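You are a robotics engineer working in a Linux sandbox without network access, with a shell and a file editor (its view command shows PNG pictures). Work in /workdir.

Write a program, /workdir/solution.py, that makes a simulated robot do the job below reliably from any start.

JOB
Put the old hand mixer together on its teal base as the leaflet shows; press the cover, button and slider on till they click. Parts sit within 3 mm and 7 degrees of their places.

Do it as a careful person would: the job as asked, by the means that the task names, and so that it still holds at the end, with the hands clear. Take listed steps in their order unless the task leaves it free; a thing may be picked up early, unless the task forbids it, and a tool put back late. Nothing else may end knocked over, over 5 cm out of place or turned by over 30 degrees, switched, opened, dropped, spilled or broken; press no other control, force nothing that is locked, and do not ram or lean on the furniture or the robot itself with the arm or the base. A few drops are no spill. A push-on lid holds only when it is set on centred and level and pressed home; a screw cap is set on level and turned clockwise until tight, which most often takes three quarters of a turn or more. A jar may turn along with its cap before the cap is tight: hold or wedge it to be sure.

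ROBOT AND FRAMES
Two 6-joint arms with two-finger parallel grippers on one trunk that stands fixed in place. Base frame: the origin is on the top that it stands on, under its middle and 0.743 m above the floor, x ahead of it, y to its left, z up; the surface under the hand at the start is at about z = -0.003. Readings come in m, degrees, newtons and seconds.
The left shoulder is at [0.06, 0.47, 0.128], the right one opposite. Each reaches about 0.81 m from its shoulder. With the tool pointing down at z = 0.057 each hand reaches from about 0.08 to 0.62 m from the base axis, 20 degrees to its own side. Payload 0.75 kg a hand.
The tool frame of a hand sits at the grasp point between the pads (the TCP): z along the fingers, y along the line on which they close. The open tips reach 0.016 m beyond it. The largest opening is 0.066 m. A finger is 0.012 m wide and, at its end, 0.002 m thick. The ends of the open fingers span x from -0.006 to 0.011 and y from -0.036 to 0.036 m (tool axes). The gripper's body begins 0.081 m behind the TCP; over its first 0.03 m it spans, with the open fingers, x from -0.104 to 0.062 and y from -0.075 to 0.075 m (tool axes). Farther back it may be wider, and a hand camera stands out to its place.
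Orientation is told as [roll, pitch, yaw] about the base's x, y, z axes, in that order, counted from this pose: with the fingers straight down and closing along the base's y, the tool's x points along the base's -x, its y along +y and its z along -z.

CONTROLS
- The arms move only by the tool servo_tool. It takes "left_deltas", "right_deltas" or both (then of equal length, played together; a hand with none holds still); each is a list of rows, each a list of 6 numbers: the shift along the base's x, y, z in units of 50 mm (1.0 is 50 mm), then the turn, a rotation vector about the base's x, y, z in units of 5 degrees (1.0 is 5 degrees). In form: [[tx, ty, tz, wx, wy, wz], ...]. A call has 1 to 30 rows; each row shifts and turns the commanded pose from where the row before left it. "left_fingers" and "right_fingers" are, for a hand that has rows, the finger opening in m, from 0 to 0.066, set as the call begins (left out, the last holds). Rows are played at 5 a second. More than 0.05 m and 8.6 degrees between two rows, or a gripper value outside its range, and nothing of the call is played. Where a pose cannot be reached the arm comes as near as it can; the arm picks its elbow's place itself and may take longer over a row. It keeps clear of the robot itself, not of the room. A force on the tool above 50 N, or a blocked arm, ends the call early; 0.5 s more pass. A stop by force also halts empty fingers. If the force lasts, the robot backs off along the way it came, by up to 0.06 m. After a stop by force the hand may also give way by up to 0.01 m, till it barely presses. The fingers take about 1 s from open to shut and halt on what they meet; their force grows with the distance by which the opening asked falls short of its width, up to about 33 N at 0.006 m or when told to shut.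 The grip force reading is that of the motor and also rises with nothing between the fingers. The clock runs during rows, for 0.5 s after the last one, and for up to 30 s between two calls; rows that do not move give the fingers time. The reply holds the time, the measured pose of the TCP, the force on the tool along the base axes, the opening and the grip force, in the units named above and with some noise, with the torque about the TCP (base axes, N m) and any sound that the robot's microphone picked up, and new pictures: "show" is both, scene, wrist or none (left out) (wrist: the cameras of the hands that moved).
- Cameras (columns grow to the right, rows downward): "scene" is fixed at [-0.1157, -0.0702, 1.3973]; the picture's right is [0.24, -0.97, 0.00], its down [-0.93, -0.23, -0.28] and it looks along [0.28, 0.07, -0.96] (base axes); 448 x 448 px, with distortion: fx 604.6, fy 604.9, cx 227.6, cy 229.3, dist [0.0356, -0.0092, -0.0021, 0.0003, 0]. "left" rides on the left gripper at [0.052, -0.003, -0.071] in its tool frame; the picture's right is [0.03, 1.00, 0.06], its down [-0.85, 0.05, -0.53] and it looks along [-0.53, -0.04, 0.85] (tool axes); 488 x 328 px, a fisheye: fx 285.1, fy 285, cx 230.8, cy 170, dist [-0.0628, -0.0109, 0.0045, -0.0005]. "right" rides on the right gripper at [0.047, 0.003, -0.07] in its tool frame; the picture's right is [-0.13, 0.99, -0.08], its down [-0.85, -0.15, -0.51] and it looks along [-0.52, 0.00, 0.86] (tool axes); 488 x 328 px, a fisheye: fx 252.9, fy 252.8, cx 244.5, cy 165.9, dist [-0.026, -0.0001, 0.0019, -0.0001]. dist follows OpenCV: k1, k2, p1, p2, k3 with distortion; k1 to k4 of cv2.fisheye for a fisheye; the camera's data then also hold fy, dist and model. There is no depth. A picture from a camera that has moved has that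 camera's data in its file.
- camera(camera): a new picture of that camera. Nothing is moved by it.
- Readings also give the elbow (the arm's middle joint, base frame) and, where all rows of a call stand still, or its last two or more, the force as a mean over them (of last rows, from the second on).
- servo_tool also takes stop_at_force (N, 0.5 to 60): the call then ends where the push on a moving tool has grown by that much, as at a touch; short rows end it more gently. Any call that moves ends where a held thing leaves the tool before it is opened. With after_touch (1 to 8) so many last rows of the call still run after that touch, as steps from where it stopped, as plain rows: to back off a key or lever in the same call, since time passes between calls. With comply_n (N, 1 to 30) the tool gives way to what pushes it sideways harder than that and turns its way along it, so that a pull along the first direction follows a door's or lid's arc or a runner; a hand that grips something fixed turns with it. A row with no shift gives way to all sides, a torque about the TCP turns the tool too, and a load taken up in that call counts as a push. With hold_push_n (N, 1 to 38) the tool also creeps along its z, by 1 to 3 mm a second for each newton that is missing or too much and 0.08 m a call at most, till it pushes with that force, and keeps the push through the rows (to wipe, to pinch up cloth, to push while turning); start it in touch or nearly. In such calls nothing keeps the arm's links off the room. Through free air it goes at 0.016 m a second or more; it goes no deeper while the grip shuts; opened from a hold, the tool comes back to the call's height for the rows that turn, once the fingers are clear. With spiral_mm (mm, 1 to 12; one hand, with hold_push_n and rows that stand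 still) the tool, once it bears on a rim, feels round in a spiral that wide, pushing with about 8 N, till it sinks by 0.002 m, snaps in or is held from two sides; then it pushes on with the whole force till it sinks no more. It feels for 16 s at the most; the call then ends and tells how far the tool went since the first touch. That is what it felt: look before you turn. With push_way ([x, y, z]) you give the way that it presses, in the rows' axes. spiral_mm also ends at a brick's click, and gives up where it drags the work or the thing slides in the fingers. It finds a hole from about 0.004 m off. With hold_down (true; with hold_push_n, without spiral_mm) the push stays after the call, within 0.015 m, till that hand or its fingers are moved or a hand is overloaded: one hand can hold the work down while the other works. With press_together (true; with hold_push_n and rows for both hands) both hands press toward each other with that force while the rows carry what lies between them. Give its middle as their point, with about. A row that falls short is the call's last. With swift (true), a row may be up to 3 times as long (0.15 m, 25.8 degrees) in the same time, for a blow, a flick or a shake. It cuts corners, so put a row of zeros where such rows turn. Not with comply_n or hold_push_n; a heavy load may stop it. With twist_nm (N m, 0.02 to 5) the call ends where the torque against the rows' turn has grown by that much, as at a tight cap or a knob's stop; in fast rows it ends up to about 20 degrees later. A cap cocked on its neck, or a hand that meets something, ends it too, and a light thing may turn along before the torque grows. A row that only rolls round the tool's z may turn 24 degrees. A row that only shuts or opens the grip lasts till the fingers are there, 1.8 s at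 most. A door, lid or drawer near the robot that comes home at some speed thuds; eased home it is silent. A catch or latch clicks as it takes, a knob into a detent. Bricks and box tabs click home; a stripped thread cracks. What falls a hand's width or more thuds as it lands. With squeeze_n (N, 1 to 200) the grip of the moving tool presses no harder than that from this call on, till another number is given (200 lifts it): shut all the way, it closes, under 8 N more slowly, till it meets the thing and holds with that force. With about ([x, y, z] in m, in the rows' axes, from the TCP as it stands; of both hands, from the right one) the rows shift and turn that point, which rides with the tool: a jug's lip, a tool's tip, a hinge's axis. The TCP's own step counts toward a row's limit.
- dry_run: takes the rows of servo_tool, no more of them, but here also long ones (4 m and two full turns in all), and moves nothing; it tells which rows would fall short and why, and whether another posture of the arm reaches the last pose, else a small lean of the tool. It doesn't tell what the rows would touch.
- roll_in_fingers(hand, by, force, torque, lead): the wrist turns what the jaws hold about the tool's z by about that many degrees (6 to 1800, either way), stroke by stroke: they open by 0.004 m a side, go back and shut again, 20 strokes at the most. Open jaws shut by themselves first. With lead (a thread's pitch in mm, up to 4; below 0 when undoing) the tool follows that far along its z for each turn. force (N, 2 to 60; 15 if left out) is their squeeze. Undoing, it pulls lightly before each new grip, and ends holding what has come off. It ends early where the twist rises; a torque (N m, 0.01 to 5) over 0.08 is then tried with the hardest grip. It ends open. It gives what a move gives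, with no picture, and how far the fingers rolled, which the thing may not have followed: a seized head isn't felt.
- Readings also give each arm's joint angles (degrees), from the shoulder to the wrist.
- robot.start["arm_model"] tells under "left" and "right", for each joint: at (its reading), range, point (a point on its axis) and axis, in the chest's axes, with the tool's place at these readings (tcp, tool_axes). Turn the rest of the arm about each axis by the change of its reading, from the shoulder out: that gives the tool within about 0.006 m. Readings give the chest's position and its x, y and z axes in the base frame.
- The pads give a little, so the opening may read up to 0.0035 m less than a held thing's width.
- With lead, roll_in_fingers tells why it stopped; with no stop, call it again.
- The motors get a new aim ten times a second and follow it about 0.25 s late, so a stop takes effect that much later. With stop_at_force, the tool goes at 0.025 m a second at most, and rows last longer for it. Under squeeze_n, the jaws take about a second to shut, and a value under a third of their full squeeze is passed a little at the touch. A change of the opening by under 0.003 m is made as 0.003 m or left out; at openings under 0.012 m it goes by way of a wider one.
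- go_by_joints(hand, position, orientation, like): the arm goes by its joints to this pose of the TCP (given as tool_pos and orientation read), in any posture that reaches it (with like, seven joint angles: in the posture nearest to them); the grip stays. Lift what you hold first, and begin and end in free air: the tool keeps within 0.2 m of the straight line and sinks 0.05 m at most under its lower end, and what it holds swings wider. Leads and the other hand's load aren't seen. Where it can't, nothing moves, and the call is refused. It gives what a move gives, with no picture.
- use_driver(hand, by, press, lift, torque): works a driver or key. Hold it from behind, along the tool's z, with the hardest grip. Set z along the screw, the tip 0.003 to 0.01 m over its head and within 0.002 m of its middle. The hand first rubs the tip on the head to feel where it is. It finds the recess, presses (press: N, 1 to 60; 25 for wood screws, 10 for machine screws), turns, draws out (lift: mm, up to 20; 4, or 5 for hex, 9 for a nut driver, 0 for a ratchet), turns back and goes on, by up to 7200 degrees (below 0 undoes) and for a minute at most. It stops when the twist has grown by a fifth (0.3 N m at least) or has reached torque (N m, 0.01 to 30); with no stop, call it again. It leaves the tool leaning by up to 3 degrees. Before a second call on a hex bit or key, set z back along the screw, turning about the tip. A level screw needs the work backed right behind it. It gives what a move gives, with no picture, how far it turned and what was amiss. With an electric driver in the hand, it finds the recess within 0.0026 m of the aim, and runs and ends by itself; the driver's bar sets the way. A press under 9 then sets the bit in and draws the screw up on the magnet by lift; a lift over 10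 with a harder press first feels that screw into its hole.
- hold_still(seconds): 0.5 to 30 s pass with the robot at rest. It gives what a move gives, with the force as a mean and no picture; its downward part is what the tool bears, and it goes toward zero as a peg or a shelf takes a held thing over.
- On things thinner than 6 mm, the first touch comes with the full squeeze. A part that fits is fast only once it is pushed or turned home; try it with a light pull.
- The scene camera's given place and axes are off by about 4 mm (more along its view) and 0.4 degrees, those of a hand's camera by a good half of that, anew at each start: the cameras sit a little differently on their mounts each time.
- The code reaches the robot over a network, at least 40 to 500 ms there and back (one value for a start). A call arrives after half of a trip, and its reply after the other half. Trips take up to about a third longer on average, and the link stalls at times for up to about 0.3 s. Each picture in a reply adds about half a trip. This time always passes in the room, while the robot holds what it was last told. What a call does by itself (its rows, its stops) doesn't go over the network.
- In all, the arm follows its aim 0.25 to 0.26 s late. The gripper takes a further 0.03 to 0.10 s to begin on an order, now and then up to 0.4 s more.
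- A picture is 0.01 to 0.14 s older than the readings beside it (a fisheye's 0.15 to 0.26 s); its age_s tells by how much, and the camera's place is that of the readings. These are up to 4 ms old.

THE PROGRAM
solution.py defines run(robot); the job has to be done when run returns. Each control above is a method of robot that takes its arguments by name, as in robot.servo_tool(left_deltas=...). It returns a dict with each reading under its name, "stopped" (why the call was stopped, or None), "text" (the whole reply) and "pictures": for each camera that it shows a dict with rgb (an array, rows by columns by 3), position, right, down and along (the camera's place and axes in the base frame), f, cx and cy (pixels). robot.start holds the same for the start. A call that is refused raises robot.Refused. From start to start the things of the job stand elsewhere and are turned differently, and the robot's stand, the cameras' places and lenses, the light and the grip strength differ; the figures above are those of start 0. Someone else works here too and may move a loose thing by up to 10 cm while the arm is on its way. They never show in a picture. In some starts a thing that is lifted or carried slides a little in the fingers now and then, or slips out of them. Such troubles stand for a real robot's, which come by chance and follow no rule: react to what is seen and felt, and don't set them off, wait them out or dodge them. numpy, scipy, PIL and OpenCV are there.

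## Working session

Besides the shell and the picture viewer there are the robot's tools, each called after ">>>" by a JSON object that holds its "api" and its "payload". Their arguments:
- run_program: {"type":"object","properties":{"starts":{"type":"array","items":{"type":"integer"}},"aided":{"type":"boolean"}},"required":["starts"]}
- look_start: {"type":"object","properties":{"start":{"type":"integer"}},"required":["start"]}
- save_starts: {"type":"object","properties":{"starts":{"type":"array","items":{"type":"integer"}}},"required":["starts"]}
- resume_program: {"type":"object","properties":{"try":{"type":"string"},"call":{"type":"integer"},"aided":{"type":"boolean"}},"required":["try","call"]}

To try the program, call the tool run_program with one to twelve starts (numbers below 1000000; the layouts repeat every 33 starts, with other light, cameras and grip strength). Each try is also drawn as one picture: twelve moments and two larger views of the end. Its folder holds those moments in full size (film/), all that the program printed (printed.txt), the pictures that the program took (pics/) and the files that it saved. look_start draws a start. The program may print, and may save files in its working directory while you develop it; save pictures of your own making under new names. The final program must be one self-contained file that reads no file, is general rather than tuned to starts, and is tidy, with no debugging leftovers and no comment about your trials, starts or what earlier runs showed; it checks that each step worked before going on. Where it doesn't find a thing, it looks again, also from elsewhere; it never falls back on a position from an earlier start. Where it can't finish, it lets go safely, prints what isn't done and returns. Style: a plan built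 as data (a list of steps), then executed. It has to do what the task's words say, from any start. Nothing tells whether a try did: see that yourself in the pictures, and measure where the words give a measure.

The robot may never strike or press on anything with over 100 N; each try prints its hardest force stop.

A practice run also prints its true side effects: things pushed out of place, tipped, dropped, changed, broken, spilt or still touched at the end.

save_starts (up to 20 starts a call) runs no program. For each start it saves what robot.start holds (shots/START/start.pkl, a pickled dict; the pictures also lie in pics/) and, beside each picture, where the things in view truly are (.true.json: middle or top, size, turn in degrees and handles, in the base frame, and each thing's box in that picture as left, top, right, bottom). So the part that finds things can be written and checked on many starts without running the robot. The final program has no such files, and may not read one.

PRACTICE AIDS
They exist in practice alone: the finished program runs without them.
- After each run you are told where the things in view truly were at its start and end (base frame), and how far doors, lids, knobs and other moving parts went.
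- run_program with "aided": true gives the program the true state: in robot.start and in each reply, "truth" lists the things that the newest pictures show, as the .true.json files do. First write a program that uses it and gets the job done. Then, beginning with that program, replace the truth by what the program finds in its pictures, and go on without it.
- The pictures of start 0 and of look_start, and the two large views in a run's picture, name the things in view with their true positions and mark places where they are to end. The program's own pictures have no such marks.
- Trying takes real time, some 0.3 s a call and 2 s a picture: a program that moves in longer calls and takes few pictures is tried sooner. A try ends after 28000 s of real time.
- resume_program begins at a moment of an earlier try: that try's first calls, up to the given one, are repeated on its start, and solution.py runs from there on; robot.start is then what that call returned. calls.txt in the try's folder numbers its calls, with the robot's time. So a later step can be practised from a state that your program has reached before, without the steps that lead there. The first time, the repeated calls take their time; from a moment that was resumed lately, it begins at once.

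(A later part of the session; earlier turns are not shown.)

```bash
cd /workdir && cat src/j_choice.py
```

```text
from i_motion import *

# ---------------------------------------------------------------- choosing grasps and points of view

SPARE = 12 * MM
HAND_CORNERS = np.array([(58, 0, -72), (-100, -21, -98), (-100, 21, -98), *itertools.product((-24, 28), (-75, 75), (-81,))]) * MM
FINGER_EDGES = np.array([(TIP[0, 3] + across * (5 * MM + 0.27 * back), side, TIP[2, 3] - back)
                         for across in (-1, 1) for side in (-1, 1) for back in (0, 0.007, 0.015, 0.025)])
UNCHECKED = 0.6
# A grasp: the tool's poses in the thing's frame, one for each turn that leaves the thing alike.
Grasp = namedtuple("Grasp", "frames width hold")
# A leg of a thing's way: the tool's poses at its two ends, and whether the other hand takes over there.
Leg = namedtuple("Leg", "arm grasp start end hands_over")


def cheapest(floors, extra, slack=0.15, most=150):
    """The index and the sum at which floors[index] + extra(index) is about least; extra is slow and never negative."""
    best, least = None, np.inf
    for count, index in enumerate(np.argsort(floors, kind="stable")):
        if floors[index] + slack >= least or count > (most if best is not None else 6 * most):
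            break
        cost = floors[index] + extra(index)
        if cost < least:
            best, least = index, cost
    return best, least


def strain(arm, joints):
    """The cost of postures near the arm's limits."""
    leeway = arm.leeway(joints)
    return np.where(leeway > 1, 1.5 * np.exp(-np.maximum(leeway, 0) / 7), np.inf)


def crowding(gap):
    return np.where(gap > 0, 2.5 * np.exp(-np.maximum(gap, 0) / (2.5 * MM)), np.inf)


def spread_for(width, spare=SPARE):
    return min(width + spare, OPEN)


def grasps_of(world, thing):
    """The ways to hold a thing in which only the pads touch it."""
    tree, grasps = cKDTree(thing.shape.cloud(1.5 * MM) * thing.size()), []
    for hold in thing.holds:
        width = hold.width * MM * thing.size()
        points = hand_cloud(world.arms["left"], spread_for(width, 5 * MM))[0]
        points = np.r_[points, points[points[:, 2] > 0] - 0.015 * UP]
        for way, pitch in itertools.product(hold.bearings, range(-180, 180, 10)):
            frame = (pose(np.multiply(hold.at, MM * thing.size())) @ rz(way - 90) @ DOWN @ ry(pitch)
                     @ shift(z=hold.depth * MM) @ inv(TIP))
            if tree.query(apply(frame, points), distance_upper_bound=MM)[0].min() > 0.9 * MM:
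                grasps.append(Grasp(rz(thing.turns) @ frame, width, hold))
    return grasps


def free_spots(world, thing, count, dice):
    """Points on the board with room for a thing round them."""
    spots = apply(world.board.sized(), dice.uniform(-1, 1, (20 * count, 3)) * (0.3, 0.14 - thing.shape.radius * 0.7, 0))
    room = Space(world, world.arms["left"], without=[thing], other=False).tree.query(spots)[0] - thing.shape.radius
    merit = np.minimum(room, 0.06) - 0.3 * abs(spots[:, 0] - 0.27) + dice.uniform(0, 0.04, len(spots))
    best = np.argsort(-merit)[:count]
    return spots[best[room[best] > -0.2 * thing.shape.radius]]


def standing_on(spot, thing, frame):
    points = apply(thing.sized(frame), thing.shape.points)
    return pose(spot - [*(points.min(0) + points.max(0))[:2] / 2, points[:, 2].min()]) @ frame


def room_round(world, thing, frames):
    tree = Space(world, world.arms["left"], without=[thing], other=False).tree
    points = apply(thing.sized(np.reshape(frames, (-1, 4, 4))), thing.shape.cloud(thing.shape.radius / 5))
    return tree.query(points, eps=0.2, distance_upper_bound=0.05)[0].min(1)


def resting_places(world, thing, count, dice):
    """Poses in which a thing could be put down on the board."""
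    frames = [standing_on(spot, thing, rz(dice.uniform(0, 360)) @ pose(axes=swing(np.array(thing.rests[dice.integers(thing.steady)]), UP)))
              for spot in free_spots(world, thing, count, dice)]
    return [frame for frame, room in zip(frames, room_round(world, thing, frames)) if room > 0.012]


def setting_down(world, arm, thing, dice):
    """A pose of the tool in which it can leave what it holds on the board."""
    tools = np.array([standing_on(spot, thing, rz(dice.uniform(0, 360)) @ ry(dice.uniform(-60, 60)) @ DOWN @ thing.value)
                      for spot in free_spots(world, thing, 60, dice).repeat(12, 0)]).reshape(-1, 4, 4) @ inv(thing.value)
    ups = (tools @ thing.value)[:, None, 2:3, :3] @ rz(thing.turns)[:, :3, :3] @ np.transpose(thing.rests[:thing.steady])
    floors = strain(arm, arm.solve(tools)) + 8 * np.arccos(np.minimum(ups.max((1, 2, 3)), 1))
    space = Space(world, arm, spread_for(arm.opening, 7 * MM), [thing])
    best = cheapest(floors, lambda number: np.minimum(crowding(min(
        space.gap(arm.solve(tools[number])), room_round(world, thing, tools[number] @ thing.value)[0] - 8 * MM)), 50))[0]
    if best is None:
        raise Trouble(f"there is no room to put the {thing.kind} down")
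    return tools[best]


def awkwardness(world, frame):
    """How bad a pose of the base is for the work: not firm on the board, far from either arm, or close under the trunk."""
    spots = apply(frame, [(-0.06, 0, 0), (0.022, 0, 0)])
    corners = apply(world.base.sized(frame), oblong(84, 34, 0) * MM)
    firm = all(abs(corner[2] - world.ground_under(corner)) < 3 * MM for corner in corners)
    reaches = [length((spots - arm.shoulder[:3, 3])[:, :2]).max() - 0.53 for arm in world.arms.values()]
    return 30 * (not firm) + (np.maximum([*reaches, 0.21 - spots[:, 0].min()], 0) ** 2).sum() / 0.025 ** 2


def work_places(world, dice):
    """Good poses for the base, with their prices, the best first."""
    frames = shift(*dice.uniform((0.19, -0.08), (0.34, 0.08), (500, 2)).T, world.board.value[2, 3]) @ rz(dice.uniform(0, 360, 500))
    prices = np.array([max(awkwardness(world, shift(x) @ frame) for x in (0, -0.012)) for frame in frames])
    room = room_round(world, world.base, frames)
    prices += np.where(room > 0.008, 5 * np.exp(-room / 0.02), np.inf)
    return [(frames[number], prices[number]) for number in np.argsort(prices)[:25] if prices[number] < 30]


def pressing(world, thing, point, dice):
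    """The arm and the tool's pose with which to press on a point of a thing."""
    options = list(itertools.product(world.arms.values(), pose(point) @ pose(axes=Rotation.from_rotvec(
        dice.normal(0, 0.12, (300, 3))).as_matrix()) @ rz(dice.uniform(0, 360, 300)) @ DOWN @ inv(TIP)))
    spaces = {arm: Space(world, arm, 0, [thing], other=False) for arm in world.arms.values()}
    floors = np.array([strain(arm, arm.solve(np.array([tool, shift(z=0.03) @ tool]))).max() + (angle(tool[:3, 2], -UP) / 10) ** 2
                       + 5 * length(point - arm.shoulder[:3, 3]) + 3 * (thing is world.cover) * (tool[:3, 0] @ thing.pose()[:3, 0]) ** 2
                       for arm, tool in options])
    best = cheapest(floors, lambda number: crowding(spaces[options[number][0]].gap(options[number][0].solve(options[number][1]))))[0]
    if best is None:
        raise Trouble(f"no hand gets at the {thing.kind}")
    return options[best]


class Itinerary:
    """Finds how to get a thing from where it is to one of its goals: in one grasp if that can be done, else with
    stops on the board or a change of hands. Places and grasps are the nodes of a graph; its edges are first priced
    roughly, and checked against the surroundings only when the best way runs along them."""

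    def __init__(self, world, thing, grasps, goals, stops, dice):
        """goals: poses with their prices; stops: poses in which it may be put down between."""
        self.world, self.thing, self.grasps, self.dice = world, thing, grasps, dice
        self.arms = list(world.arms.values())
        self.places = np.array([thing.pose(), *(frame for frame, _ in goals), *stops])
        self.prices = np.array([np.inf, *(price for _, price in goals), *[np.inf] * len(stops)])
        self.frames = np.array([grasp.frames for grasp in grasps])
        self.costs = np.array([[self.rough_cost(arm, place @ self.frames) for arm in self.arms] for place in self.places])
        self.costs += np.array([[1 + grasp.hold.cost / 2] for grasp in grasps])
        self.costs[1:1 + len(goals), :, [not grasp.hold.fits for grasp in grasps]] = np.inf
        self.costs[1 + len(goals):] += 1
        self.costs += UNCHECKED
        for tool in thing.tried:
            turns = length(rotation_vector((self.places[0] @ self.frames @ inv(tool)).reshape(-1, 4, 4)))
            self.costs[0] += 1.5 * np.exp(-(turns / 30) ** 2).reshape(len(grasps), -1)
        self.swaps = np.array([self.rough_swaps(grasp) for grasp in grasps]) + 3 * UNCHECKED
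        self.spaces, self.checked, self.meetings = {}, set(), {}

    def space(self, arm, width, spare):
        if (arm, width, spare) not in self.spaces:
            self.spaces[arm, width, spare] = Space(self.world, arm, spread_for(width, spare), [self.thing], other=False)
        return self.spaces[arm, width, spare]

    def rough_cost(self, arm, tools):
        lean = angle(tools[..., :3, 2], -UP)
        costs, likely = np.full(lean.shape, np.inf), lean < 95
        likely[likely] = self.world.above_ground(apply(tools[likely], HAND_CORNERS)).min(-1) > 6 * MM
        costs[likely] = (lean[likely] / 45) ** 2 + strain(arm, arm.solve(tools[likely]))
        return costs

    def rough_swaps(self, grasp):
        """What it costs at least to go from one grasp to each other one with the other hand."""
        others = inv(grasp.frames[0]) @ self.frames
        apart = angle(others[..., :3, 2], UP)
        edges = np.array([FINGER_EDGES * (1, other.width / 2, 1) for other in self.grasps])
        x, y, z = np.moveaxis(edges[:, None] @ others[..., :3, :3].swapaxes(-1, -2) + (others[..., None, :3, 3] - TIP[:3, 3]), -1, 0)
        beyond = abs(y) - grasp.width / 2
        gap = np.max([z, abs(x) - 5 * MM + 0.27 * z, -beyond, beyond - 2 * MM + 0.45 * z], axis=0).min(-1)
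        return np.where((apart > 75) & (gap > 2 * MM), 2.5 + ((apart - 120) / 50) ** 2 + crowding(gap - 2 * MM) / 2, np.inf)

    def check_access(self, place, hand, number, turn):
        """Prices the coming, opening and lifting of one grasp at one place."""
        arm, tool = self.arms[hand], self.places[place] @ self.frames[number, turn]
        joints = arm.solve(np.array([tool, tool @ shift(z=-0.012), tool @ shift(z=-0.04), shift(z=0.04) @ tool]))
        space, strains = self.space(arm, self.grasps[number].width, 6 * MM if place else SPARE), strain(arm, joints)
        gap = space.gap(joints[0], 0.01) if np.isfinite(strains.max()) else 0
        self.costs[place, hand, number, turn] += strains.max() - strains[0] - UNCHECKED + crowding(
            gap if gap <= 0 else min(gap, space.gap(joints[1:], 0.01).min()))
        self.checked.add((place, hand, number, turn))

    def check_swap(self, left, right):
        """Prices the change of hands between two grasps, and finds a pose in the air for it."""
        grasps, costs = (self.grasps[left], self.grasps[right]), self.swaps[left, right]
        (points, _), (others, room) = (hand_cloud(arm, grasp.width) for arm, grasp in zip(self.arms, grasps))
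        tree = cKDTree(apply(grasps[0].frames[0], points), balanced_tree=False)
        turns = np.argsort(costs)[:3]
        gaps = tree.query(apply(grasps[1].frames[turns], others), distance_upper_bound=0.02)[0] - 1.6 * room
        costs[turns] += crowding(gaps.min(-1)) / 2 - 3 * UNCHECKED
        turn = turns[costs[turns].argmin()]
        cost, self.meetings[left, right] = costs[turn], (None, None)
        costs[:] = np.inf
        if np.isfinite(cost):
            frames = pose(self.dice.uniform((0.2, -0.13, 0.07), (0.42, 0.13, 0.2), (1500, 3)),
                          Rotation.random(1500, random_state=self.dice).as_matrix()) @ pose(-grasps[0].frames[0, :3, 3])
            tools = frames @ grasps[0].frames[0], frames @ grasps[1].frames[turn]
            joints = [arm.solve(np.stack([tool, tool @ shift(z=-0.05)], 1)) for arm, tool in zip(self.arms, tools)]
            over_base = np.exp(-(length((tools[0][:, :3, 3] - self.world.base.middle())[:, :2]) / 0.09) ** 2)
            floors = sum(strain(*each).max(1) for each in zip(self.arms, joints)) / 2 + 4 * tools[0][:, 2, 3] + over_base
            spaces = [self.space(arm, grasp.width, SPARE) for arm, grasp in zip(self.arms, grasps)]
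            load = self.thing.shape.cloud(self.thing.shape.radius / 8)
            best, extra = cheapest(floors, lambda number: 0 if spaces[0].distances(apply(frames[number], load)).min() > 0.02 and all(
                space.gap(each[number], 0.013).min() > 0.012 for space, each in zip(spaces, joints)) else np.inf, most=4)
            if best is not None:
                costs[turn], self.meetings[left, right] = cost + extra / 3, (tools[0][best], tools[1][best])

    def legs(self, limit=np.inf, checks=500):
        """The legs of the best way, or None."""
        places, grasps = len(self.places), len(self.grasps)
        graph = np.zeros((places + 2 * grasps,) * 2)
        for _ in range(checks):
            graph[:places, places:] = self.costs.min(-1).reshape(places, -1)
            graph[places:-grasps, -grasps:] = self.swaps.min(-1)
            costs, before = dijkstra(csr_matrix(np.where(graph < np.inf, graph, 0)), False, 0, True)
            way = [(costs[:places] + self.prices).argmin()]
            self.cost = costs[way[0]] + self.prices[way[0]]
            if not self.cost < limit:
                return None
            while way[0]:
                way.insert(0, before[way[0]])
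            legs = []
            for start, node, end in zip(way, way[1:], way[2:]):
                if node >= places:
                    hand, number = divmod(node - places, grasps)
                    legs.append(Leg(self.arms[hand], self.grasps[number], self.tool_at(start, hand, number),
                                    self.tool_at(end, hand, number), end >= places))
            if all(leg.start is not None and leg.end is not None for leg in legs):
                return legs
        return None

    def tool_at(self, node, hand, number):
        """The tool's pose where a grasp meets a node of the graph; None if that edge had yet to be checked."""
        if node < len(self.places):
            turn = self.costs[node, hand, number].argmin()
            if (node, hand, number, turn) in self.checked:
                return self.places[node] @ self.frames[number, turn]
            return self.check_access(node, hand, number, turn)
        pair = (number, (node - len(self.places)) % len(self.grasps))[::1 - 2 * hand]
        return self.meetings[pair][hand] if pair in self.meetings else self.check_swap(*pair)


def viewpoint(world, arm, targets, watched, distances, lens_height, avoid, dice):
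    """A free posture from which the arm's camera sees the target points well, or None.
    watched: how deep they may lie inside what is seen; avoid: directions from which they have been seen already."""
    count, middle = 2500, targets.mean(0)
    far, rise = dice.uniform(*distances, count), dice.uniform(10, 85, count)
    aside = dice.uniform([-14, -4], [14, 20], (count, 2))
    cameras = (pose(middle) @ rz(dice.uniform(0, 360, count)) @ ry(90 + rise) @ shift(z=-far)
               @ rz(dice.uniform(0, 360, count)) @ ry(aside[:, 0]) @ rx(-aside[:, 1]))
    joints = arm.solve(cameras @ inv(arm.camera.value))
    floors = (strain(arm, joints) + far / 0.04 + ((rise - lens_height) / 30) ** 2
              + length((joints - arm.joints) * [1, 1, 1, 0.5, 0.5, 0.3]) / 200)
    for direction in avoid:
        floors += 3 * np.exp(-(angle(cameras[:, :3, 3] - middle, direction) / 35) ** 2)
    space = Space(world, arm, OPEN)
    rough = apply(cameras @ inv(arm.camera.value), space.hand[::40])
    floors[(rough[..., 2].min(1) < world.table() + 0.02)] = np.inf

    def extra(number):
        gap = space.gap(joints[number]) if space.distances(rough[number], 0.005).min() > 0.012 else 0
        if gap < space.margin:
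            return np.inf
        eye = inv(cameras[number])
        spots = apply(eye, targets)
        depth = cast(world.bodies(eye, postures={arm: (joints[number], OPEN)}), unit(spots))[0]
        return 8 * np.mean((depth < length(spots) - watched) | ~arm.lens.shows(spots, 12)) + 60 * (ROOMY - gap)

    best = cheapest(floors, extra, slack=0.8, most=120)[0]
    return None if best is None else joints[best]
```

```bash
cd /workdir && cat src/k_sight.py
```

```text
from j_choice import *

# ---------------------------------------------------------------- finding and following the things in pictures

OWN, NOT_OWN, BESIDE, BACKDROP = range(LABELS, LABELS + 4)
SHIFTED, SLID, ANYWHERE = doubt((4, 4, 2), (4, 4, 8)), doubt((5, 0.4, 5), (2, 10, 2)), doubt(40, 30)
QUARTERS = (0, 90, 180, 270)
# A fit of a shape to a picture: its pose before the camera, the readings that it gives (rows @ change = misses, for the
# pose and the scale), the change that it stands for, and how many points of its outline show, and what share of them fit.
Fit = namedtuple("Fit", "frame rows misses step count support", defaults=(None,) * 4 + (0, 0.0))


class Study:
    """The search for one thing in one picture. Frames are given in the camera's frame."""

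    def __init__(self, sight, thing):
        world = sight.world
        self.sight, self.thing, self.shape, self.lens = sight, thing, thing.shape, sight.arm.lens
        self.eye = inv(sight.arm.camera.pose())
        self.load = [part for part in world.parts if part.carrier is thing]
        self.others = [] if thing.kind == "fingers" else world.bodies(self.eye, [thing, *self.load])
        own = sight.chances[self.shape.own].sum(0)
        sight.chances[OWN:BACKDROP] = own, 1 - own, 1 - sight.chances[np.union1d(self.shape.own, ROBOT)].sum(0)

    def staged(self, frame):
        return [(self.shape, self.thing.sized(frame)), *((part.shape, part.sized(frame @ part.value)) for part in self.load)]

    def rows(self):
        """How its pose before the camera, and its scale, change with each number of the belief."""
        rows = adjoint(inv(self.thing.pose())) @ (self.thing.sway() - self.sight.arm.camera.sway())
        return np.r_[rows, np.eye(1, rows.shape[1], self.thing.scale.slots[0])]

    def edges(self, rays, aside, sides, reach):
        """How many pixels aside of each ray the one label gives way to the other, and how clearly."""
        taps = np.arange(-reach - 1, reach + 2, 1.25)
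        pixels = self.lens.pixels(rays)[:, None]
        before, after = self.sight.read(sides.T[..., None], pixels + taps[:, None] * (self.lens.pixels(rays + aside)[:, None] - pixels))
        near, far = (before - after)[:, 1:-2], (before - after)[:, 2:-1]
        places = taps[1:-2] + 1.25 * np.clip(near / np.maximum(near - far, 1e-6), 0, 1)
        clear = (near > 0) * (far <= 0) * np.maximum(before[:, :-3], before[:, 1:-2]) * np.maximum(after[:, 2:-1], after[:, 3:])
        best = np.arange(len(rays)), (clear * np.exp(-(places / reach) ** 2)).argmax(1)
        return places[best], clear[best]

    def fit(self, expected, frame, spread, reaches):
        """Draws the outline onto the labels' borders; spread: how sure the expected pose and the scale are."""
        stiffness, focal, drawn, grown = inv(spread), self.lens.focal[0], None, 0.0
        for reach in reaches:
            if drawn is None or (abs(step_between(drawn, frame)) > doubt(1.5, 2.5)).any():
                drawn, (points, tangents, labels, own) = frame, outline(self.staged(frame) + self.others, self.lens)
                spots = apply(self.thing.sized(frame), points)
                rim = ((own == np.isin(labels, self.shape.own)).all(1) & ~own.all(1))[:, None]
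                sides = np.where(rim, np.where(own, OWN, np.where(labels == ROBOT, NOT_OWN, BESIDE)), labels)
                shows = (length(spots) > 0.07) & ((labels == ROBOT).any(1) | (self.sight.read(ROBOT, self.lens.pixels(spots)) < 0.3))
                points, tangents, sides, outward = points[shows], tangents[shows], sides[shows], (own @ [1, -1])[shows]
                if len(points) < 8:
                    return Fit()
            local = points * (self.thing.size() + grown)
            spots = apply(frame, local)
            aside, pixel = unit(np.cross(spots, tangents @ frame[:3, :3].T)), length(spots) / focal
            misses, clear = self.edges(unit(spots), aside / focal, sides, reach)
            pull = aside @ frame[:3, :3] / pixel[:, None]
            slopes = np.c_[pull, np.radians(np.cross(local, pull)), (local * pull).sum(1)]
            slopes[:, 5] *= self.thing.turns is not ROUND
            step, change = np.r_[step_between(np.eye(4), inv(expected) @ frame), grown], np.zeros(7)
            for width in (reach, 0.6 * reach, 0.5 * reach):
                weights = clear / (1 + ((misses - slopes @ change) / width) ** 2) ** 2 / (0.6 + (0.3 * MM / pixel) ** 2) * (3 / reach)
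                change = np.linalg.solve(slopes.T * weights @ slopes + stiffness, slopes.T * weights @ misses - stiffness @ step)
            frame, grown = frame @ nudged(np.eye(4), change[:6]), grown + change[6]
        shared = slopes[:, :6] * doubt(0.05 + 0.15 * pixel.mean() / MM, 0.15) * self.sight.roughness
        table = np.c_[shared, 0.25 * outward, slopes, misses + slopes @ step] * np.sqrt(weights)[:, None]
        table = np.linalg.qr(np.r_[table, np.eye(7, 15)], "r")[7:14, 7:]
        support = np.mean(np.minimum(clear / 0.3, 1) * np.exp(-((misses - slopes @ change) / 2) ** 2))
        return Fit(frame, table[:, :7], table[:, 7], step + change, len(points), support)

    def slide(self, frames, cells, reach):
        """Shifts poses, which share their middle's ray, by up to `reach` cells to where they cover the most of their
        own labels; the thing's radius spans `cells`. Gives the new poses and the share of the labels that each explains."""
        middles = apply(self.thing.sized(frames), self.shape.middle)
        distance, facing, wide = length(middles[0]), swing(UP, middles[0]), 2 * cells + 1
        cell = np.tan(np.arcsin(min(self.shape.radius / distance, 0.8))) / cells
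        grid = np.moveaxis(np.indices([wide + 2 * reach] * 2) - cells - reach, 0, -1) * cell @ facing.T[:2]
        rays = unit(grid + facing[:, 2])
        pixels = self.lens.pixels(rays)
        depth, _, label, _ = cast(self.others, rays.reshape(-1, 3))
        free = self.lens.shows(rays) & ((depth > distance - self.shape.radius) & ~np.isin(label, self.shape.own)).reshape(len(rays), -1)
        own, backdrop = self.sight.read(np.array([OWN, BACKDROP])[:, None, None], pixels) * free
        labels = np.r_[self.shape.own, HOLE]
        gains = self.sight.read(labels[:, None, None], pixels) * free + own / 2 - 1.5 * backdrop
        inner = rays[reach:reach + wide, reach:reach + wide].reshape(-1, 3)
        masks = np.array([cast(self.staged(frame), inner)[2] == labels[:, None] for frame in frames]).reshape(len(frames), -1)
        windows = np.lib.stride_tricks.sliding_window_view(gains, (len(labels), wide, wide))
        scores = masks @ windows.reshape(-1, masks.shape[1]).T / (1.5 * own.sum() + 2)
        shifts = grid[cells:-cells, cells:-cells].reshape(-1, 3)
        best = (scores - 0.002 * length(shifts) / cell).argmax(1)
        return pose(shifts[best] * length(middles)[:, None]) @ frames, scores.max(1)

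    def track(self, spread):
        """Fits it close to where it is expected."""
        frame = expected = self.eye @ self.thing.pose()
        across = (np.eye(3) - np.outer(*[unit(frame[:3, 3])] * 2)) @ frame[:3, :3]
        turn = np.sqrt(spread.diagonal()[3:5 if self.thing.turns is ROUND else 6].max())
        off = 2.5 * np.sqrt((across @ spread[:3, :3] @ across.T).trace())
        reach = max(off, 2 * np.radians(turn) * self.shape.radius) * self.lens.focal[0] / length(frame[:3, 3])
        if reach > 5 and self.shape.radius < 0.05:
            frame = self.slide(frame[None], 10, min(int(10 * off / self.shape.radius) + 1, 14))[0][0]
        return self.fit(expected, frame, spread, (24, 16, 10, 6, 4, 3)[np.searchsorted([-20, -14, -8, -5], -reach):])

    def recognise(self, ray, ground):
        """Tries each way in which it may lie on the ground where the ray points. Gives the best fit and its score."""
        thing, camera = self.thing, inv(self.eye)
        frames = np.concatenate([rz([0] if thing.turns is ROUND and abs(rest[2]) == 1 else range(0, 360, 20))
                                 @ pose(axes=swing(np.array(rest, float), UP)) for rest in thing.rests])
        way = camera[:3, :3] @ ray
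        heights = ground - apply(thing.sized(frames), self.shape.points - self.shape.middle)[..., 2].min(1)
        frames[:, :3, 3] = (camera[:3, 3] + np.outer(np.maximum((heights - camera[2, 3]) / way[2], 0.05), way)
                            - apply(thing.sized(frames), self.shape.middle))
        shifted, scores = self.slide(self.eye @ frames, 9, 5)
        tried, best = [], (Fit(), -np.inf)
        for number in np.argsort(-scores):
            if len(tried) == 5 or scores[number] < max(0.15, scores.max() - 0.25):
                break
            if all(thing.turn_between(frames[number], other) > 45 for other in tried):
                tried.append(frames[number])
                doubts = np.pad(adjoint(pose(axes=frames[number, :3, :3].T)) * doubt((60, 60, 10), (6, 6, 30)), (0, 1))
                doubts[6, 6] = 1e-4
                reaches = (16, 12, 8, 6, 4, 3, 3)[0 if self.shape.radius > 0.05 else 3:]
                fit = self.fit(self.eye @ frames[number], shifted[number], doubts @ doubts.T, reaches)
                best = max(best, (fit, self.score(fit)), key=lambda each: each[1])
        return best

    def score(self, fit):
        return self.slide(fit.frame[None], 20, 0)[1][0] + fit.support / 2 if fit.count else -np.inf


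class Sight:
    """A picture of a hand's camera, and what it adds to the belief."""

    def __init__(self, world, arm, chances, roughness=1.0):
        """roughness: by how much less than usual the picture is to be trusted."""
        self.world, self.arm, self.roughness = world, arm, roughness
        self.chances = np.pad(chances, ((0, 4), (0, 0), (0, 0)))
        self.chances[BACKDROP] = chances[[ROOM, PINE, CARD]].sum(0)
        self.fits = {}
        arm.refresh_play()

    def read(self, labels, pixels):
        right, down = np.moveaxis(pixels / 2 - 0.25, -1, 0)
        return map_coordinates(self.chances, np.broadcast_arrays(labels, down, right), order=1, mode="nearest")

    def follow(self, thing):
        """Finds a thing about where it should be. Tells whether it is there, or None if it can't be seen."""
        belief = self.world.belief
        if not self.arm.lens.shows(apply(inv(self.arm.camera.pose()) @ thing.sized(), thing.shape.cloud(thing.shape.radius / 3))).any():
            return None
        study = Study(self, thing)
        rows = study.rows()
        spread = rows @ belief.spread @ rows.T
        fit = study.track(spread)
        if not fit.count:
            return None
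        strange = belief.surprise(fit.rows @ rows, fit.misses) > 5.5
        if thing.kind == "fingers" or thing.fitted:
            if strange or fit.support < 0.6:
                return False if fit.count > 20 and fit.support < 0.2 else None
        elif strange or fit.support < 0.65:
            motion = (SLID, TIP) if isinstance(thing.carrier, Arm) else (SHIFTED, pose(thing.value[:3, 3]))
            doubts = np.pad(adjoint(inv(thing.value) @ motion[1]) * motion[0], (0, 1))
            wide = study.track(spread + doubts @ doubts.T)
            if wide.support > max(0.6, fit.support + (0 if strange else 0.12)) and wide.count > 15:
                fit = wide
                thing.unsettle(*motion)
                thing.grounded = False
            elif strange or fit.support < 0.45:
                return False if fit.count > 20 and fit.support < 0.3 else None
        belief.correct(fit.rows @ rows, fit.misses)
        self.fits[thing] = fit
        return True

    def blobs(self, thing):
        """The rays to the patches that bear a thing's labels, the largest first, with the ground where they point."""
        mask = (self.chances[thing.shape.own].sum(0) > 0.5).astype(np.uint8)
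        patches = cv2.connectedComponents(cv2.dilate(mask, np.ones((3, 3)), iterations=1 + int(thing.shape.radius / 0.02)))[1] * mask
        areas, camera, lens = np.bincount(patches.ravel())[1:], self.arm.camera.pose(), self.arm.lens
        for number in np.argsort(-areas)[:3]:
            ray = unit(lens.rays(np.argwhere(patches == number + 1)[::1 + areas[number] // 100, ::-1] * 2 + 0.5).mean(0))
            way = camera[:3, :3] @ ray
            distance = (camera[2, 3] - self.world.board.value[2, 3] - thing.shape.radius / 3) / max(-way[2], 0.01)
            spot = camera[:3, 3] + distance * way
            if 0 < spot[0] < 0.62 and abs(spot[1]) < 0.6 and areas[number] * (2 * distance / lens.focal[0]) ** 2 > 0.1 * thing.shape.radius ** 2:
                yield ray, self.world.ground_under(spot)

    def discover(self, thing):
        """Seeks a thing all over the picture, and takes what it finds if that is better than what was known."""
        world, study, followed = self.world, Study(self, thing), self.fits.get(thing)
        twins = [part for part in world.parts if part.kind == thing.kind and part is not thing and part.found]
        least = study.score(followed) + 0.04 if followed else 0.95 if thing.fitted or thing.found and not thing.misses else 0.75
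        thing.clearest = max(thing.clearest, followed.count if followed else 0)
        for ray, ground in self.blobs(thing):
            fit, score = study.recognise(ray, ground + (thing.value[2, 3] if thing is world.cover and thing.fitted else 0))
            if score < least or fit.support < 0.55 or fit.count < 12:
                continue
            frame = inv(study.eye) @ fit.frame
            middle = apply(thing.sized(frame), thing.shape.middle)
            alike = thing.turn_between(frame, thing.pose(), QUARTERS if CONTACTS in thing.shape.own else None) < 20
            if alike and length(middle - thing.middle()) < 0.01 and followed and fit.support < followed.support + 0.15:
                return
            if thing.fitted and thing is not world.cover and length(middle - thing.middle()) < 0.02:
                return
            if all(length(middle - twin.middle()) > 0.02 for twin in twins):
                if thing.fitted and thing is world.cover and angle(frame[:3, 2], UP) < 15:
                    world.base.put(frame @ inv(thing.value), ANYWHERE)
                    world.base.grounded = False
                else:
                    thing.carrier, thing.fitted = None, False
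                    thing.put(frame, ANYWHERE)
                world.belief.correct(fit.rows @ study.rows(), fit.misses - fit.rows @ fit.step)
                thing.found, thing.grounded, thing.clearest, thing.votes = True, False, fit.count, 0.0
                self.fits[thing] = fit
                return

    def count_contacts(self, switch):
        """Gathers on which two of its four like sides the switch shows its contacts, and turns it accordingly."""
        frames = inv(self.arm.camera.pose()) @ switch.sized() @ rz(QUARTERS)
        spots = apply(frames, np.array(list(itertools.product((-5, 0, 5), (-9.5,), (26, 31)))) * MM)
        facing = np.maximum((unit(spots) * frames[:, None, :3, 1]).sum(2) - 0.2, 0) * self.arm.lens.shows(spots)
        contacts, bare = self.read(np.array([CONTACTS, BLOCK])[:, None, None], self.arm.lens.pixels(spots))
        switch.votes += (facing * (contacts - bare / 2) * np.minimum(0.2 / length(spots), 1.3) ** 3).mean(1) @ [1, -1, 1, -1]
        if switch.votes < 0:
            switch.put(switch.pose() @ rz(90), doubt(1.5, 3))
            switch.votes, switch.grounded = -switch.votes, False

    def take_in(self, doubted=None):
        """Brings the belief up to date with this picture; gives the things that it shows."""
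        world = self.world
        if self.arm.opening > OPEN - 0.4 * MM and self.roughness > 1:
            self.follow(world.fingers[self.arm])
        for part in world.parts:
            there = self.follow(part) if part.found and not (part.fitted and world.base.misses) else None
            part.misses += there is False
            unsure = not there or part is doubted or self.fits[part].count > 1.5 * part.clearest
            if unsure and not part.carrier or part.fitted and (part.misses > 2 or part is world.cover and world.base.misses):
                self.discover(part)
            if part in self.fits:
                part.misses = 0
                if part is world.cover and part.fitted:
                    world.base.found, world.base.misses = True, 0
                    self.fits.setdefault(world.base, Fit())
                if CONTACTS in part.shape.own and not part.carrier:
                    self.count_contacts(part)
                if world.board.found and not part.carrier and not part.grounded:
                    world.ground(part)
            elif part.misses > 1 and not part.carrier:
                part.found = False
        return self.fits


def locate(thing, label, views, dice):
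    """Shifts and turns the board or the leaflet over the table until its face covers what bears its label.
    views: lenses with their eyes, and for each label how much speaks for it at every other pixel."""
    face, half = FACES[label]
    flat = dice.uniform(-1, 1, (900, 2)) * np.add(half, 50)
    inset = (half - abs(flat)).min(1)
    points, signs = apply(face, np.pad(flat, ((0, 0), (0, 1))))[inset < 50] * MM, np.sign(inset[inset < 50])
    for spread in (0.2, 0.1, 0.05) if thing.found else (1, 0.6, 0.3, 0.15, 0.07):
        x, y, turn = np.r_[np.zeros((1, 3)), dice.normal(0, (0.04, 0.06, 7), (70, 3))].T * spread
        frames, scores = shift(x, y) @ thing.value @ rz(turn), 0
        for lens, eye, evidence in views:
            spots = apply(eye @ thing.sized(frames), points)
            right, down = np.moveaxis(np.clip(lens.pixels(spots), 0, lens.size - 1).astype(int) // 2, -1, 0)
            scores += (evidence[label][down, right] * lens.shows(spots)) @ signs
        thing.value = frames[scores.argmax()]
    thing.found = True
```

```bash
cd /workdir && cat src/l_skills.py src/m_plan.py
```

```text
from k_sight import *
from z_weights import *

# ---------------------------------------------------------------- looking round

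SURVEY = [(0.27, 0.33, -5, 0), (0.25, 0.33, -30, 0), (0.22, 0.12, -28, -20), (0.27, 0.1, -5, 0), (0.33, 0.1, 12, 10), (0.33, 0.33, 12, 0)]
SEARCH = np.array(list(itertools.product((0.13, 0.29, 0.45), np.linspace(-0.45, 0.45, 6), (0.02,))))


class Watcher:
    """Takes the cameras to where they see what needs to be known."""

    def __init__(self, robot):
        self.robot, self.world = robot, World(robot.start)
        self.driver, self.labeller = Driver(robot, self.world), Labeller(WEIGHTS)
        self.arms, self.dice = list(self.world.arms.values()), np.random.default_rng(0)

    def picture(self, arm):
        return self.robot.camera(camera=arm.hand)["pictures"][arm.hand]["rgb"]

    def look(self, arm, doubted=None):
        """Takes in a new picture and gives the things that it shows; how the doubted one lies is worked out afresh."""
        return Sight(self.world, arm, self.labeller(self.picture(arm))).take_in(doubted)

    def park(self, arm):
        joints = arm.solve(shift(0.27, 0.38 * arm.side, 0.21) @ DOWN)
        if abs(joints - arm.joints).max() > 3:
            self.driver.travel(arm, joints, None if self.world.held_by(arm) else OPEN)

    def go_and_see(self, targets, watched, distances, rise, avoid):
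        """Takes the nearest free hand to where its camera sees the targets and gives that arm, or None."""
        for arm in sorted(self.arms, key=lambda arm: -arm.side * targets[:, 1].mean()):
            if not self.world.held_by(arm):
                if not self.world.held_by(self.world.mate(arm)):
                    self.park(self.world.mate(arm))
                for _ in range(3):
                    joints = viewpoint(self.world, arm, targets, watched, distances, rise, avoid, self.dice)
                    if joints is None:
                        break
                    avoid.append(apply(arm.pose(joints), arm.camera.value[:3, 3]) - targets.mean(0))
                    with contextlib.suppress(NoWay):
                        self.driver.travel(arm, joints, OPEN)
                        return arm
        return None

    def survey(self, _step):
        """Looks over the table with both hands, which also tells how the arms truly stand."""
        world, views = self.world, []
        for arm in self.arms:
            self.park(world.mate(arm))
            for x, y, pitch, yaw in SURVEY:
                self.driver.travel(arm, arm.solve(shift(x, y * arm.side, 0.205) @ rz(yaw * arm.side) @ ry(-pitch) @ DOWN), OPEN)
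                views.append((arm, self.driver.reply, self.picture(arm)))
                Sight(world, arm, self.labeller(views[-1][2]), 4).take_in()

        def once_more():
            for arm, reply, rgb in views:
                world.read(reply)
                yield Sight(world, arm, self.labeller(rgb), 1.5)

        backdrops = [(sight.arm.lens, inv(sight.arm.camera.pose()), {label: 2 * sight.chances[label] - sight.chances[BACKDROP]
                                                                    for label in (PINE, CARD)}) for sight in once_more()]
        locate(world.board, PINE, backdrops, self.dice)
        rise = np.median([0, *(world.hovering(part)[1] for part in world.parts if part.found)])
        world.board.put(shift(z=rise) @ world.board.value, doubt((0, 0, 2.5), 0))
        world.leaflet.value[2, 3] = world.table()
        for thing, label in ((world.board, PINE), (world.leaflet, CARD)):
            locate(thing, label, backdrops, self.dice)
        for sight in once_more():
            sight.take_in()
        self.search(world.parts, SEARCH[np.lexsort(SEARCH.T)])

    def search(self, things, spots):
        """Looks at one spot after the other until all of the things are found."""
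        for spot in spots:
            if all(thing.found for thing in things):
                return
            arm = self.go_and_see(spot + circle(40, 0, corners=6) * MM, 0.05, (0.18, 0.28), 65, [self.dice.normal(size=3)])
            if arm:
                self.look(arm)

    def inspect(self, thing):
        """Looks at a thing from close by until it is clear where and how it lies."""
        sides = []
        for count in range(7):
            spots = np.r_[[thing.middle() * (1, 1, 0) + (0, 0, 0.02)] * 2, SEARCH]
            self.search([thing], spots[np.argsort(length(spots - spots[0]))])
            if not thing.found:
                break
            before, radius = thing.pose(), thing.shape.radius
            points = thing.shape.cloud(radius / 1.5) * 0.7 + thing.shape.middle * 0.3
            if not thing.faced():
                sides += [before[:3, 0], before[:3, 1], -before[:3, 0]]
            arm = self.go_and_see(apply(thing.sized(), points), 1.5 * radius, (0.12 + radius, 0.2 + radius), 50, sides)
            if arm and thing in self.look(arm, thing) and thing.turn_between(before, thing.pose()) < 20 and (thing.faced() or count > 3):
                return
            thing.found &= bool(thing.carrier) or count != 3
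        raise Trouble(f"the {thing.kind} can't be made out")


# ---------------------------------------------------------------- taking and carrying things

class Handler(Watcher):
    """Picks things up, passes them from hand to hand and puts them down."""

    def __init__(self, robot):
        super().__init__(robot)
        self.grasps = {}

    def stand_off(self, thing, tool):
        """The tool's pose drawn back until the fingertips are clear of the thing."""
        points = apply(inv(tool @ TIP) @ thing.sized(), thing.shape.cloud(2.5 * MM))
        return tool @ shift(z=np.clip(points[length(points[:, :2]) < 0.02, 2].min(initial=0) - 0.012, -0.075, -0.04))

    def take(self, thing, leg):
        """Closes a hand on a thing that lies about or that the other hand holds."""
        world, driver, arm, grasp = self.world, self.driver, leg.arm, leg.grasp
        tool = thing.tool_for(thing.pose(), grasp.frames[0], leg.start)
        driver.travel(arm, arm.solve(self.stand_off(thing, tool)), spread_for(grasp.width, 0.03))
        for back, slack in ((0.016, doubt(15, 20)), (0.0015, doubt(6, 15))):
            seen = thing in self.look(arm, thing if back > 0.01 else None)
            before, tool = tool, thing.tool_for(thing.pose(), grasp.frames[0], leg.start)
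            if thing.misses or not (seen or thing.carrier or back < 0.01) or (abs(step_between(before, tool)) > slack).any():
                raise Trouble(f"the {thing.kind} is not where it was")
            space = Space(world, arm, spread_for(grasp.width), [thing], other=not thing.carrier)
            if space.gap(arm.solve(tool), 0.01) < -1.5 * MM:
                raise Trouble(f"something is in the way at the {thing.kind}")
            if arm.opening > spread_for(grasp.width) + 2 * MM:
                driver.grip(arm, spread_for(grasp.width))
            driver.glide(arm, tool @ shift(z=-back), rest=1)
        if driver.settle(arm, tool, within=0.8 * MM) > 3 * MM:
            raise Trouble(f"the fingers don't get round the {thing.kind}")
        driver.grip(arm, 0)
        if not -4 * MM < arm.opening - grasp.width < 2.5 * MM:
            raise Trouble(f"the fingers have no proper hold of the {thing.kind}")
        giver = thing.carrier
        thing.pass_to(arm)
        slip = step_between(TIP, inv(arm.pose()) @ tool @ TIP) * (1, 0, 1, 0, 1, 0)
        thing.put(arm.pose() @ nudged(TIP, slip) @ inv(grasp.frames[0] @ TIP), doubt((0.7, 0.25, 0.7), (0.8, 1.5, 0.8)))
        thing.grounded, thing.gripped = False, arm.opening
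        if giver:
            self.let_go(giver, thing)
            self.park(giver)
        else:
            driver.glide(arm, shift(z=0.04) @ arm.pose(), 0.2, free=False, rest=1)
        self.check_hold(arm, thing)

    def check_hold(self, arm, thing):
        """Sees how a thing sits in the fingers after it has been moved."""
        if thing.carrier is not arm:
            raise Trouble(f"the {thing.kind} has slipped out of the fingers")
        thing.unsettle(doubt((1, 0.1, 1), (0.4, 1.2, 0.4)), TIP)
        return self.look(arm)

    def let_go(self, arm, thing):
        self.driver.grip(arm, spread_for(arm.opening, 7 * MM))
        if thing.carrier is arm:
            thing.pass_to(None)
            thing.unsettle(doubt(1, 2))
        self.driver.glide(arm, self.stand_off(thing, arm.pose()), 0.2, free=False, rest=1)

    def put_down(self, arm, thing, frame, like):
        """Sets what the hand holds on the board in that pose, with the tool about as in `like`."""
        self.driver.travel(arm, arm.solve(shift(z=0.03) @ thing.tool_for(frame, inv(thing.value), like)))
        self.check_hold(arm, thing)
        tool = thing.tool_for(frame, inv(thing.value), like)
        self.driver.glide(arm, shift(z=4 * MM) @ tool)
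        self.driver.glide(arm, shift(z=-0.5 * MM) @ tool, 0.08, free=False)
        self.let_go(arm, thing)
        self.look(arm)

    def set_aside(self, arm):
        thing = self.world.held_by(arm)
        tool = setting_down(self.world, arm, thing, self.dice)
        self.put_down(arm, thing, tool @ thing.value, tool)

    def fetch(self, thing, goals):
        """Gets a thing into a grasp in which it can be set at one of the goals; gives the last leg of its way."""
        world, ahead = self.world, []
        if thing.kind not in self.grasps:
            self.grasps[thing.kind] = grasps_of(world, thing)
        for _ in range(5):
            self.inspect(thing)
            for count, limit in ((0, 7), (80, np.inf), (200, np.inf)):
                stops = ahead + resting_places(world, thing, count, self.dice)
                legs = Itinerary(world, thing, self.grasps[thing.kind], goals(), stops, self.dice).legs(limit)
                if legs:
                    break
            else:
                raise Trouble(f"there is no way to get hold of the {thing.kind}")
            self.park(world.mate(legs[0].arm))
            while True:
                leg = legs.pop(0)
                thing.tried.append(leg.start)
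                self.take(thing, leg)
                thing.tried.pop()
                if not leg.hands_over:
                    break
                meeting = leg.end @ inv(leg.grasp.frames[0])
                for _ in range(2):
                    self.driver.travel(leg.arm, leg.arm.solve(thing.tool_for(meeting, inv(thing.value), leg.end)))
                    self.check_hold(leg.arm, thing)
            if not legs:
                return leg
            self.put_down(leg.arm, thing, leg.end @ inv(leg.grasp.frames[0]), leg.end)
            ahead = [each.end @ inv(each.grasp.frames[0]) for each in legs[:-1] if not each.hands_over]
        raise Trouble(f"the {thing.kind} doesn't come to lie as it is needed")
from l_skills import *

# ---------------------------------------------------------------- putting the mixer together

# at: a part's seat in the base, or the point on the part that is pressed (mm); depth: how far above its seat it begins
# to engage; host: the parts over which it goes; proud: how far above its seat it rests until it is pressed.
Step = namedtuple("Step", "skill kind at depth host proud", defaults=(None, 0, None, 0))
PLAN = [
    Step("survey", "table"),
    Step("place", "base"),
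    Step("fit", "capacitor", (-26, -21, 4), 14),
    Step("fit", "switch", (-26, 21, 4), 18),
    Step("fit", "gear", (-60, -17.5, 4), 14),
    Step("fit", "gear", (-60, 17.5, 4), 14),
    Step("fit", "motor", (22, 0, 4), 12),
    Step("fit", "bridge", (-60, 0, 35), 11, "gear"),
    Step("fit", "spring", (-60, 0, 43), 24, "bridge"),
    Step("fit", "plunger", (-60, 0, 57), 10, "bridge"),
    Step("fit", "cover", (0, 0, 26), 20, "plunger", 1.5),
    Step("press", "cover", (21, 0, 101.5)),
    Step("fit", "button", (-60, 0, 85), 10, "plunger", 1.5),
    Step("press", "button", (0, 0, 15.1)),
    Step("fit", "slider", (-26, 21, 82), 10, "switch", 1),
    Step("press", "slider", (0, 0, 14)),
]
TRIES, LIGHT_PUSH, FIRM_PUSH = 6, 4, 46


class Assembler(Handler):
    """Carries out the steps of the plan."""

    def __init__(self, robot):
        super().__init__(robot)
        self.done = {}

    def place(self, _step):
        """Moves the base to where it stands firm and both hands reach it, unless it stands so already."""
        world, base = self.world, self.world.base
        self.inspect(base)
        places = work_places(world, self.dice)
        if places and awkwardness(world, base.pose()) > places[0][1] + 2:
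            leg = self.fetch(base, lambda: work_places(world, self.dice))
            self.put_down(leg.arm, base, leg.end @ inv(leg.grasp.frames[0]), leg.end)
            self.inspect(base)
            if angle(base.pose()[:3, 2], UP) > 2:
                raise Trouble("the base doesn't stand level")

    def seat(self, step, height=0.0):
        """A part's seat; above it, the way in over the parts that it must go over, as these really stand."""
        base = self.world.base
        frame = pose(np.multiply(step.at, MM * base.size()) + height * UP)
        tops = [apply(part.sized(part.value), 2 * part.shape.middle * UP) for part in self.world.parts if part.kind == step.host]
        if tops and height > 4 * MM:
            frame[:2, 3] += np.clip(np.mean(tops, 0)[:2] - frame[:2, 3], -4 * MM, 4 * MM)
        return base.pose() @ frame

    def sits(self, thing, step):
        seat = self.seat(step, step.proud * MM)
        off = apply(inv(seat), thing.pose()[:3, 3])
        return length(off[:2]) < 2.5 * MM and abs(off[2]) < 1.7 * MM and thing.turn_between(seat, thing.pose()) < np.clip(
            np.degrees(3.5 * MM / thing.shape.radius), 2, 9)

    def watch(self, arm, thing, step, sides):
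        """Takes the free hand to where it sees a held part meet its seat, from another side than before."""
        wide = thing.shape.radius > 0.05
        foot = thing.shape.points[thing.shape.points[:, 2] < MM]
        foot = foot[np.argsort(-length(foot))[:len(foot) // 2 + 1]]
        targets = np.r_[apply(thing.sized(), foot + 2 * MM * UP), apply(self.seat(step, (step.depth - 2) * MM * thing.size()), foot * 0.6)]
        if thing is self.world.cover:
            targets[len(foot):, 2] -= step.depth * MM
        near = 0.115 + thing.shape.radius * 0.7 * wide
        return self.go_and_see(targets, 2 * length(foot).max(), (near, near + 0.11), 15 if step.host else 35, sides) or arm

    def lower(self, arm, thing, step, like):
        """Lines a held part up over its seat and lowers it until it sits there."""
        driver, base = self.driver, self.world.base
        mouth, sides = step.depth * MM * base.size(), []

        def tool(height):
            return thing.tool_for(self.seat(step, height), inv(thing.value), like)

        def look(*arms):
            before = base.pose()
            seen = [part for each in dict.fromkeys(arms) for part in self.look(each)]
            if thing.carrier is not arm or not base.found or (abs(step_between(before, base.pose())) > doubt(8, 8)).any():
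                raise Trouble(f"the {thing.kind} or the base has moved")
            return thing in seen

        for _ in range(3):
            driver.travel(arm, arm.solve(tool(mouth + 0.022)))
            if base not in self.check_hold(arm, thing) and base.misses:
                self.inspect(base)
            if length(step_between(arm.pose(), tool(mouth + 0.022))[:3]) < 8 * MM:
                break
        driver.glide(arm, tool(mouth + 5 * MM))
        look(self.watch(arm, thing, step, sides))
        for attempt in range(12):
            if attempt % 3 == 0:
                watcher = self.watch(arm, thing, step, sides)
                look(watcher, arm)
            aside = pose(self.dice.normal(0, 0.07 * MM * attempt, 3) * (1, 1, 0))
            driver.settle(arm, aside @ tool(mouth + 2.5 * MM), thing.value[:3, 3])
            aim = aside @ tool(mouth - 4.5 * MM)
            driver.glide(arm, aim, 0.06, free=False)
            entered = (arm.pose() - aim)[2, 3] < 2.5 * MM
            if entered:
                aim = tool((step.proud - 1) * MM)
                driver.glide(arm, aim, 0.1, free=False)
                if (arm.pose() - aim)[2, 3] > 2 * MM:
                    driver.press(arm, LIGHT_PUSH)
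            base.unsettle(doubt((0.8, 0.8, 0.05), (0.02, 0.02, 0.6)))
            thing.unsettle(doubt((0.4, 0.1, 0.5), (0.5, 1.2, 0.5)), TIP)
            look(watcher, arm)
            if self.sits(thing, step):
                return
            driver.glide(arm, shift(z=(tool(mouth + 2.5 * MM) - arm.pose())[2, 3]) @ arm.pose(), 0.1, free=False)
        raise Trouble(f"the {thing.kind} doesn't go into its seat")

    def fit(self, step):
        """Takes a part to its seat, and sees that it stays there."""
        world = self.world
        thing = min((part for part in world.parts if part.kind == step.kind and not part.fitted),
                    key=lambda part: (not part.found, len(part.tried), length(part.middle() - world.base.middle())))
        if not world.base.found:
            self.inspect(world.base)
        if thing.found and length(thing.pose()[:3, 3] - self.seat(step)[:3, 3]) < 8 * MM:
            self.inspect(thing)
        if not (thing.found and self.sits(thing, step)):
            leg = self.fetch(thing, lambda: [(self.seat(step, step.proud * MM), 0)])
            self.lower(leg.arm, thing, step, leg.end)
            self.let_go(leg.arm, thing)
            world.base.unsettle(doubt((0.5, 0.5, 0.05), (0.02, 0.02, 0.4)))
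        world.seat(thing, np.multiply(step.at, MM * thing.size()) + step.proud * MM * UP)
        if not any(thing in self.look(arm) for arm in self.arms):
            try:
                self.inspect(thing)
            except Trouble:
                thing.pass_to(None)
                thing.found = thing.fitted = False
                raise
        return thing

    def press(self, step):
        """Presses a part with the closed fingertips until it clicks."""
        world, driver = self.world, self.driver
        thing = next(part for part in world.parts if part.kind == step.kind)
        if driver.clicks <= sum(done.skill == "press" for done in self.done):
            arm, tool = pressing(world, thing, apply(thing.sized(), np.multiply(step.at, MM)), self.dice)
            self.park(world.mate(arm))
            driver.travel(arm, arm.solve(shift(z=0.025) @ tool))
            self.look(arm)
            miss = apply(thing.sized(), np.multiply(step.at, MM)) - apply(tool, TIP[:3, 3])
            if length(miss) > 8 * MM or not world.base.found:
                self.inspect(world.base)
                raise Trouble("the mixer has moved")
            driver.grip(arm, 0)
            driver.settle(arm, pose(miss + 4 * MM * UP) @ tool, within=0.8 * MM)
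            driver.glide(arm, pose(miss - 1.5 * MM * UP) @ tool, 0.06, free=False)
            clicked = driver.press(arm, FIRM_PUSH)
            driver.glide(arm, shift(z=0.03) @ arm.pose(), free=False)
            world.base.unsettle(doubt((2, 2, 0.05), (0.02, 0.02, 1.5)))
            thing.put(shift(z=-1.3 * MM * clicked) @ thing.pose(), doubt(0.3, 0.3), keep=1.0)
            self.inspect(thing)
            if not clicked:
                raise Trouble(f"the {thing.kind} doesn't click")
        return thing

    def free_hands(self):
        """Puts down what the hands hold and takes them out of the way."""
        for arm in sorted(self.arms, key=lambda arm: bool(self.world.held_by(arm))):
            with contextlib.suppress(Trouble, self.robot.Refused):
                if not self.world.held_by(arm):
                    self.driver.grip(arm, spread_for(arm.opening, 7 * MM))
                self.driver.withdraw(arm)
                if self.world.held_by(arm):
                    self.set_aside(arm)
                self.park(arm)

    def pending(self, plan):
        """The steps that are still to do, among them those whose part has come off again."""
        self.done = {step: part for step, part in self.done.items() if part is None or part.fitted}
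        return [step for step in plan if step not in self.done]

    def carry_out(self, plan):
        failures = dict.fromkeys(plan, 0)
        while (steps := self.pending(plan)) and failures[steps[0]] < TRIES:
            failures[steps[0]] += 1
            try:
                self.done[steps[0]] = getattr(self, steps[0].skill)(steps[0])
            except (Trouble, self.robot.Refused) as trouble:
                print(f"{steps[0].skill} {steps[0].kind}: {trouble}")
                self.free_hands()
        self.free_hands()
        return steps


def run(robot):
    left = Assembler(robot).carry_out(PLAN)
    print("Not done: " + ", ".join(f"{step.skill} {step.kind}" for step in left) if left else "The mixer is together.")
```

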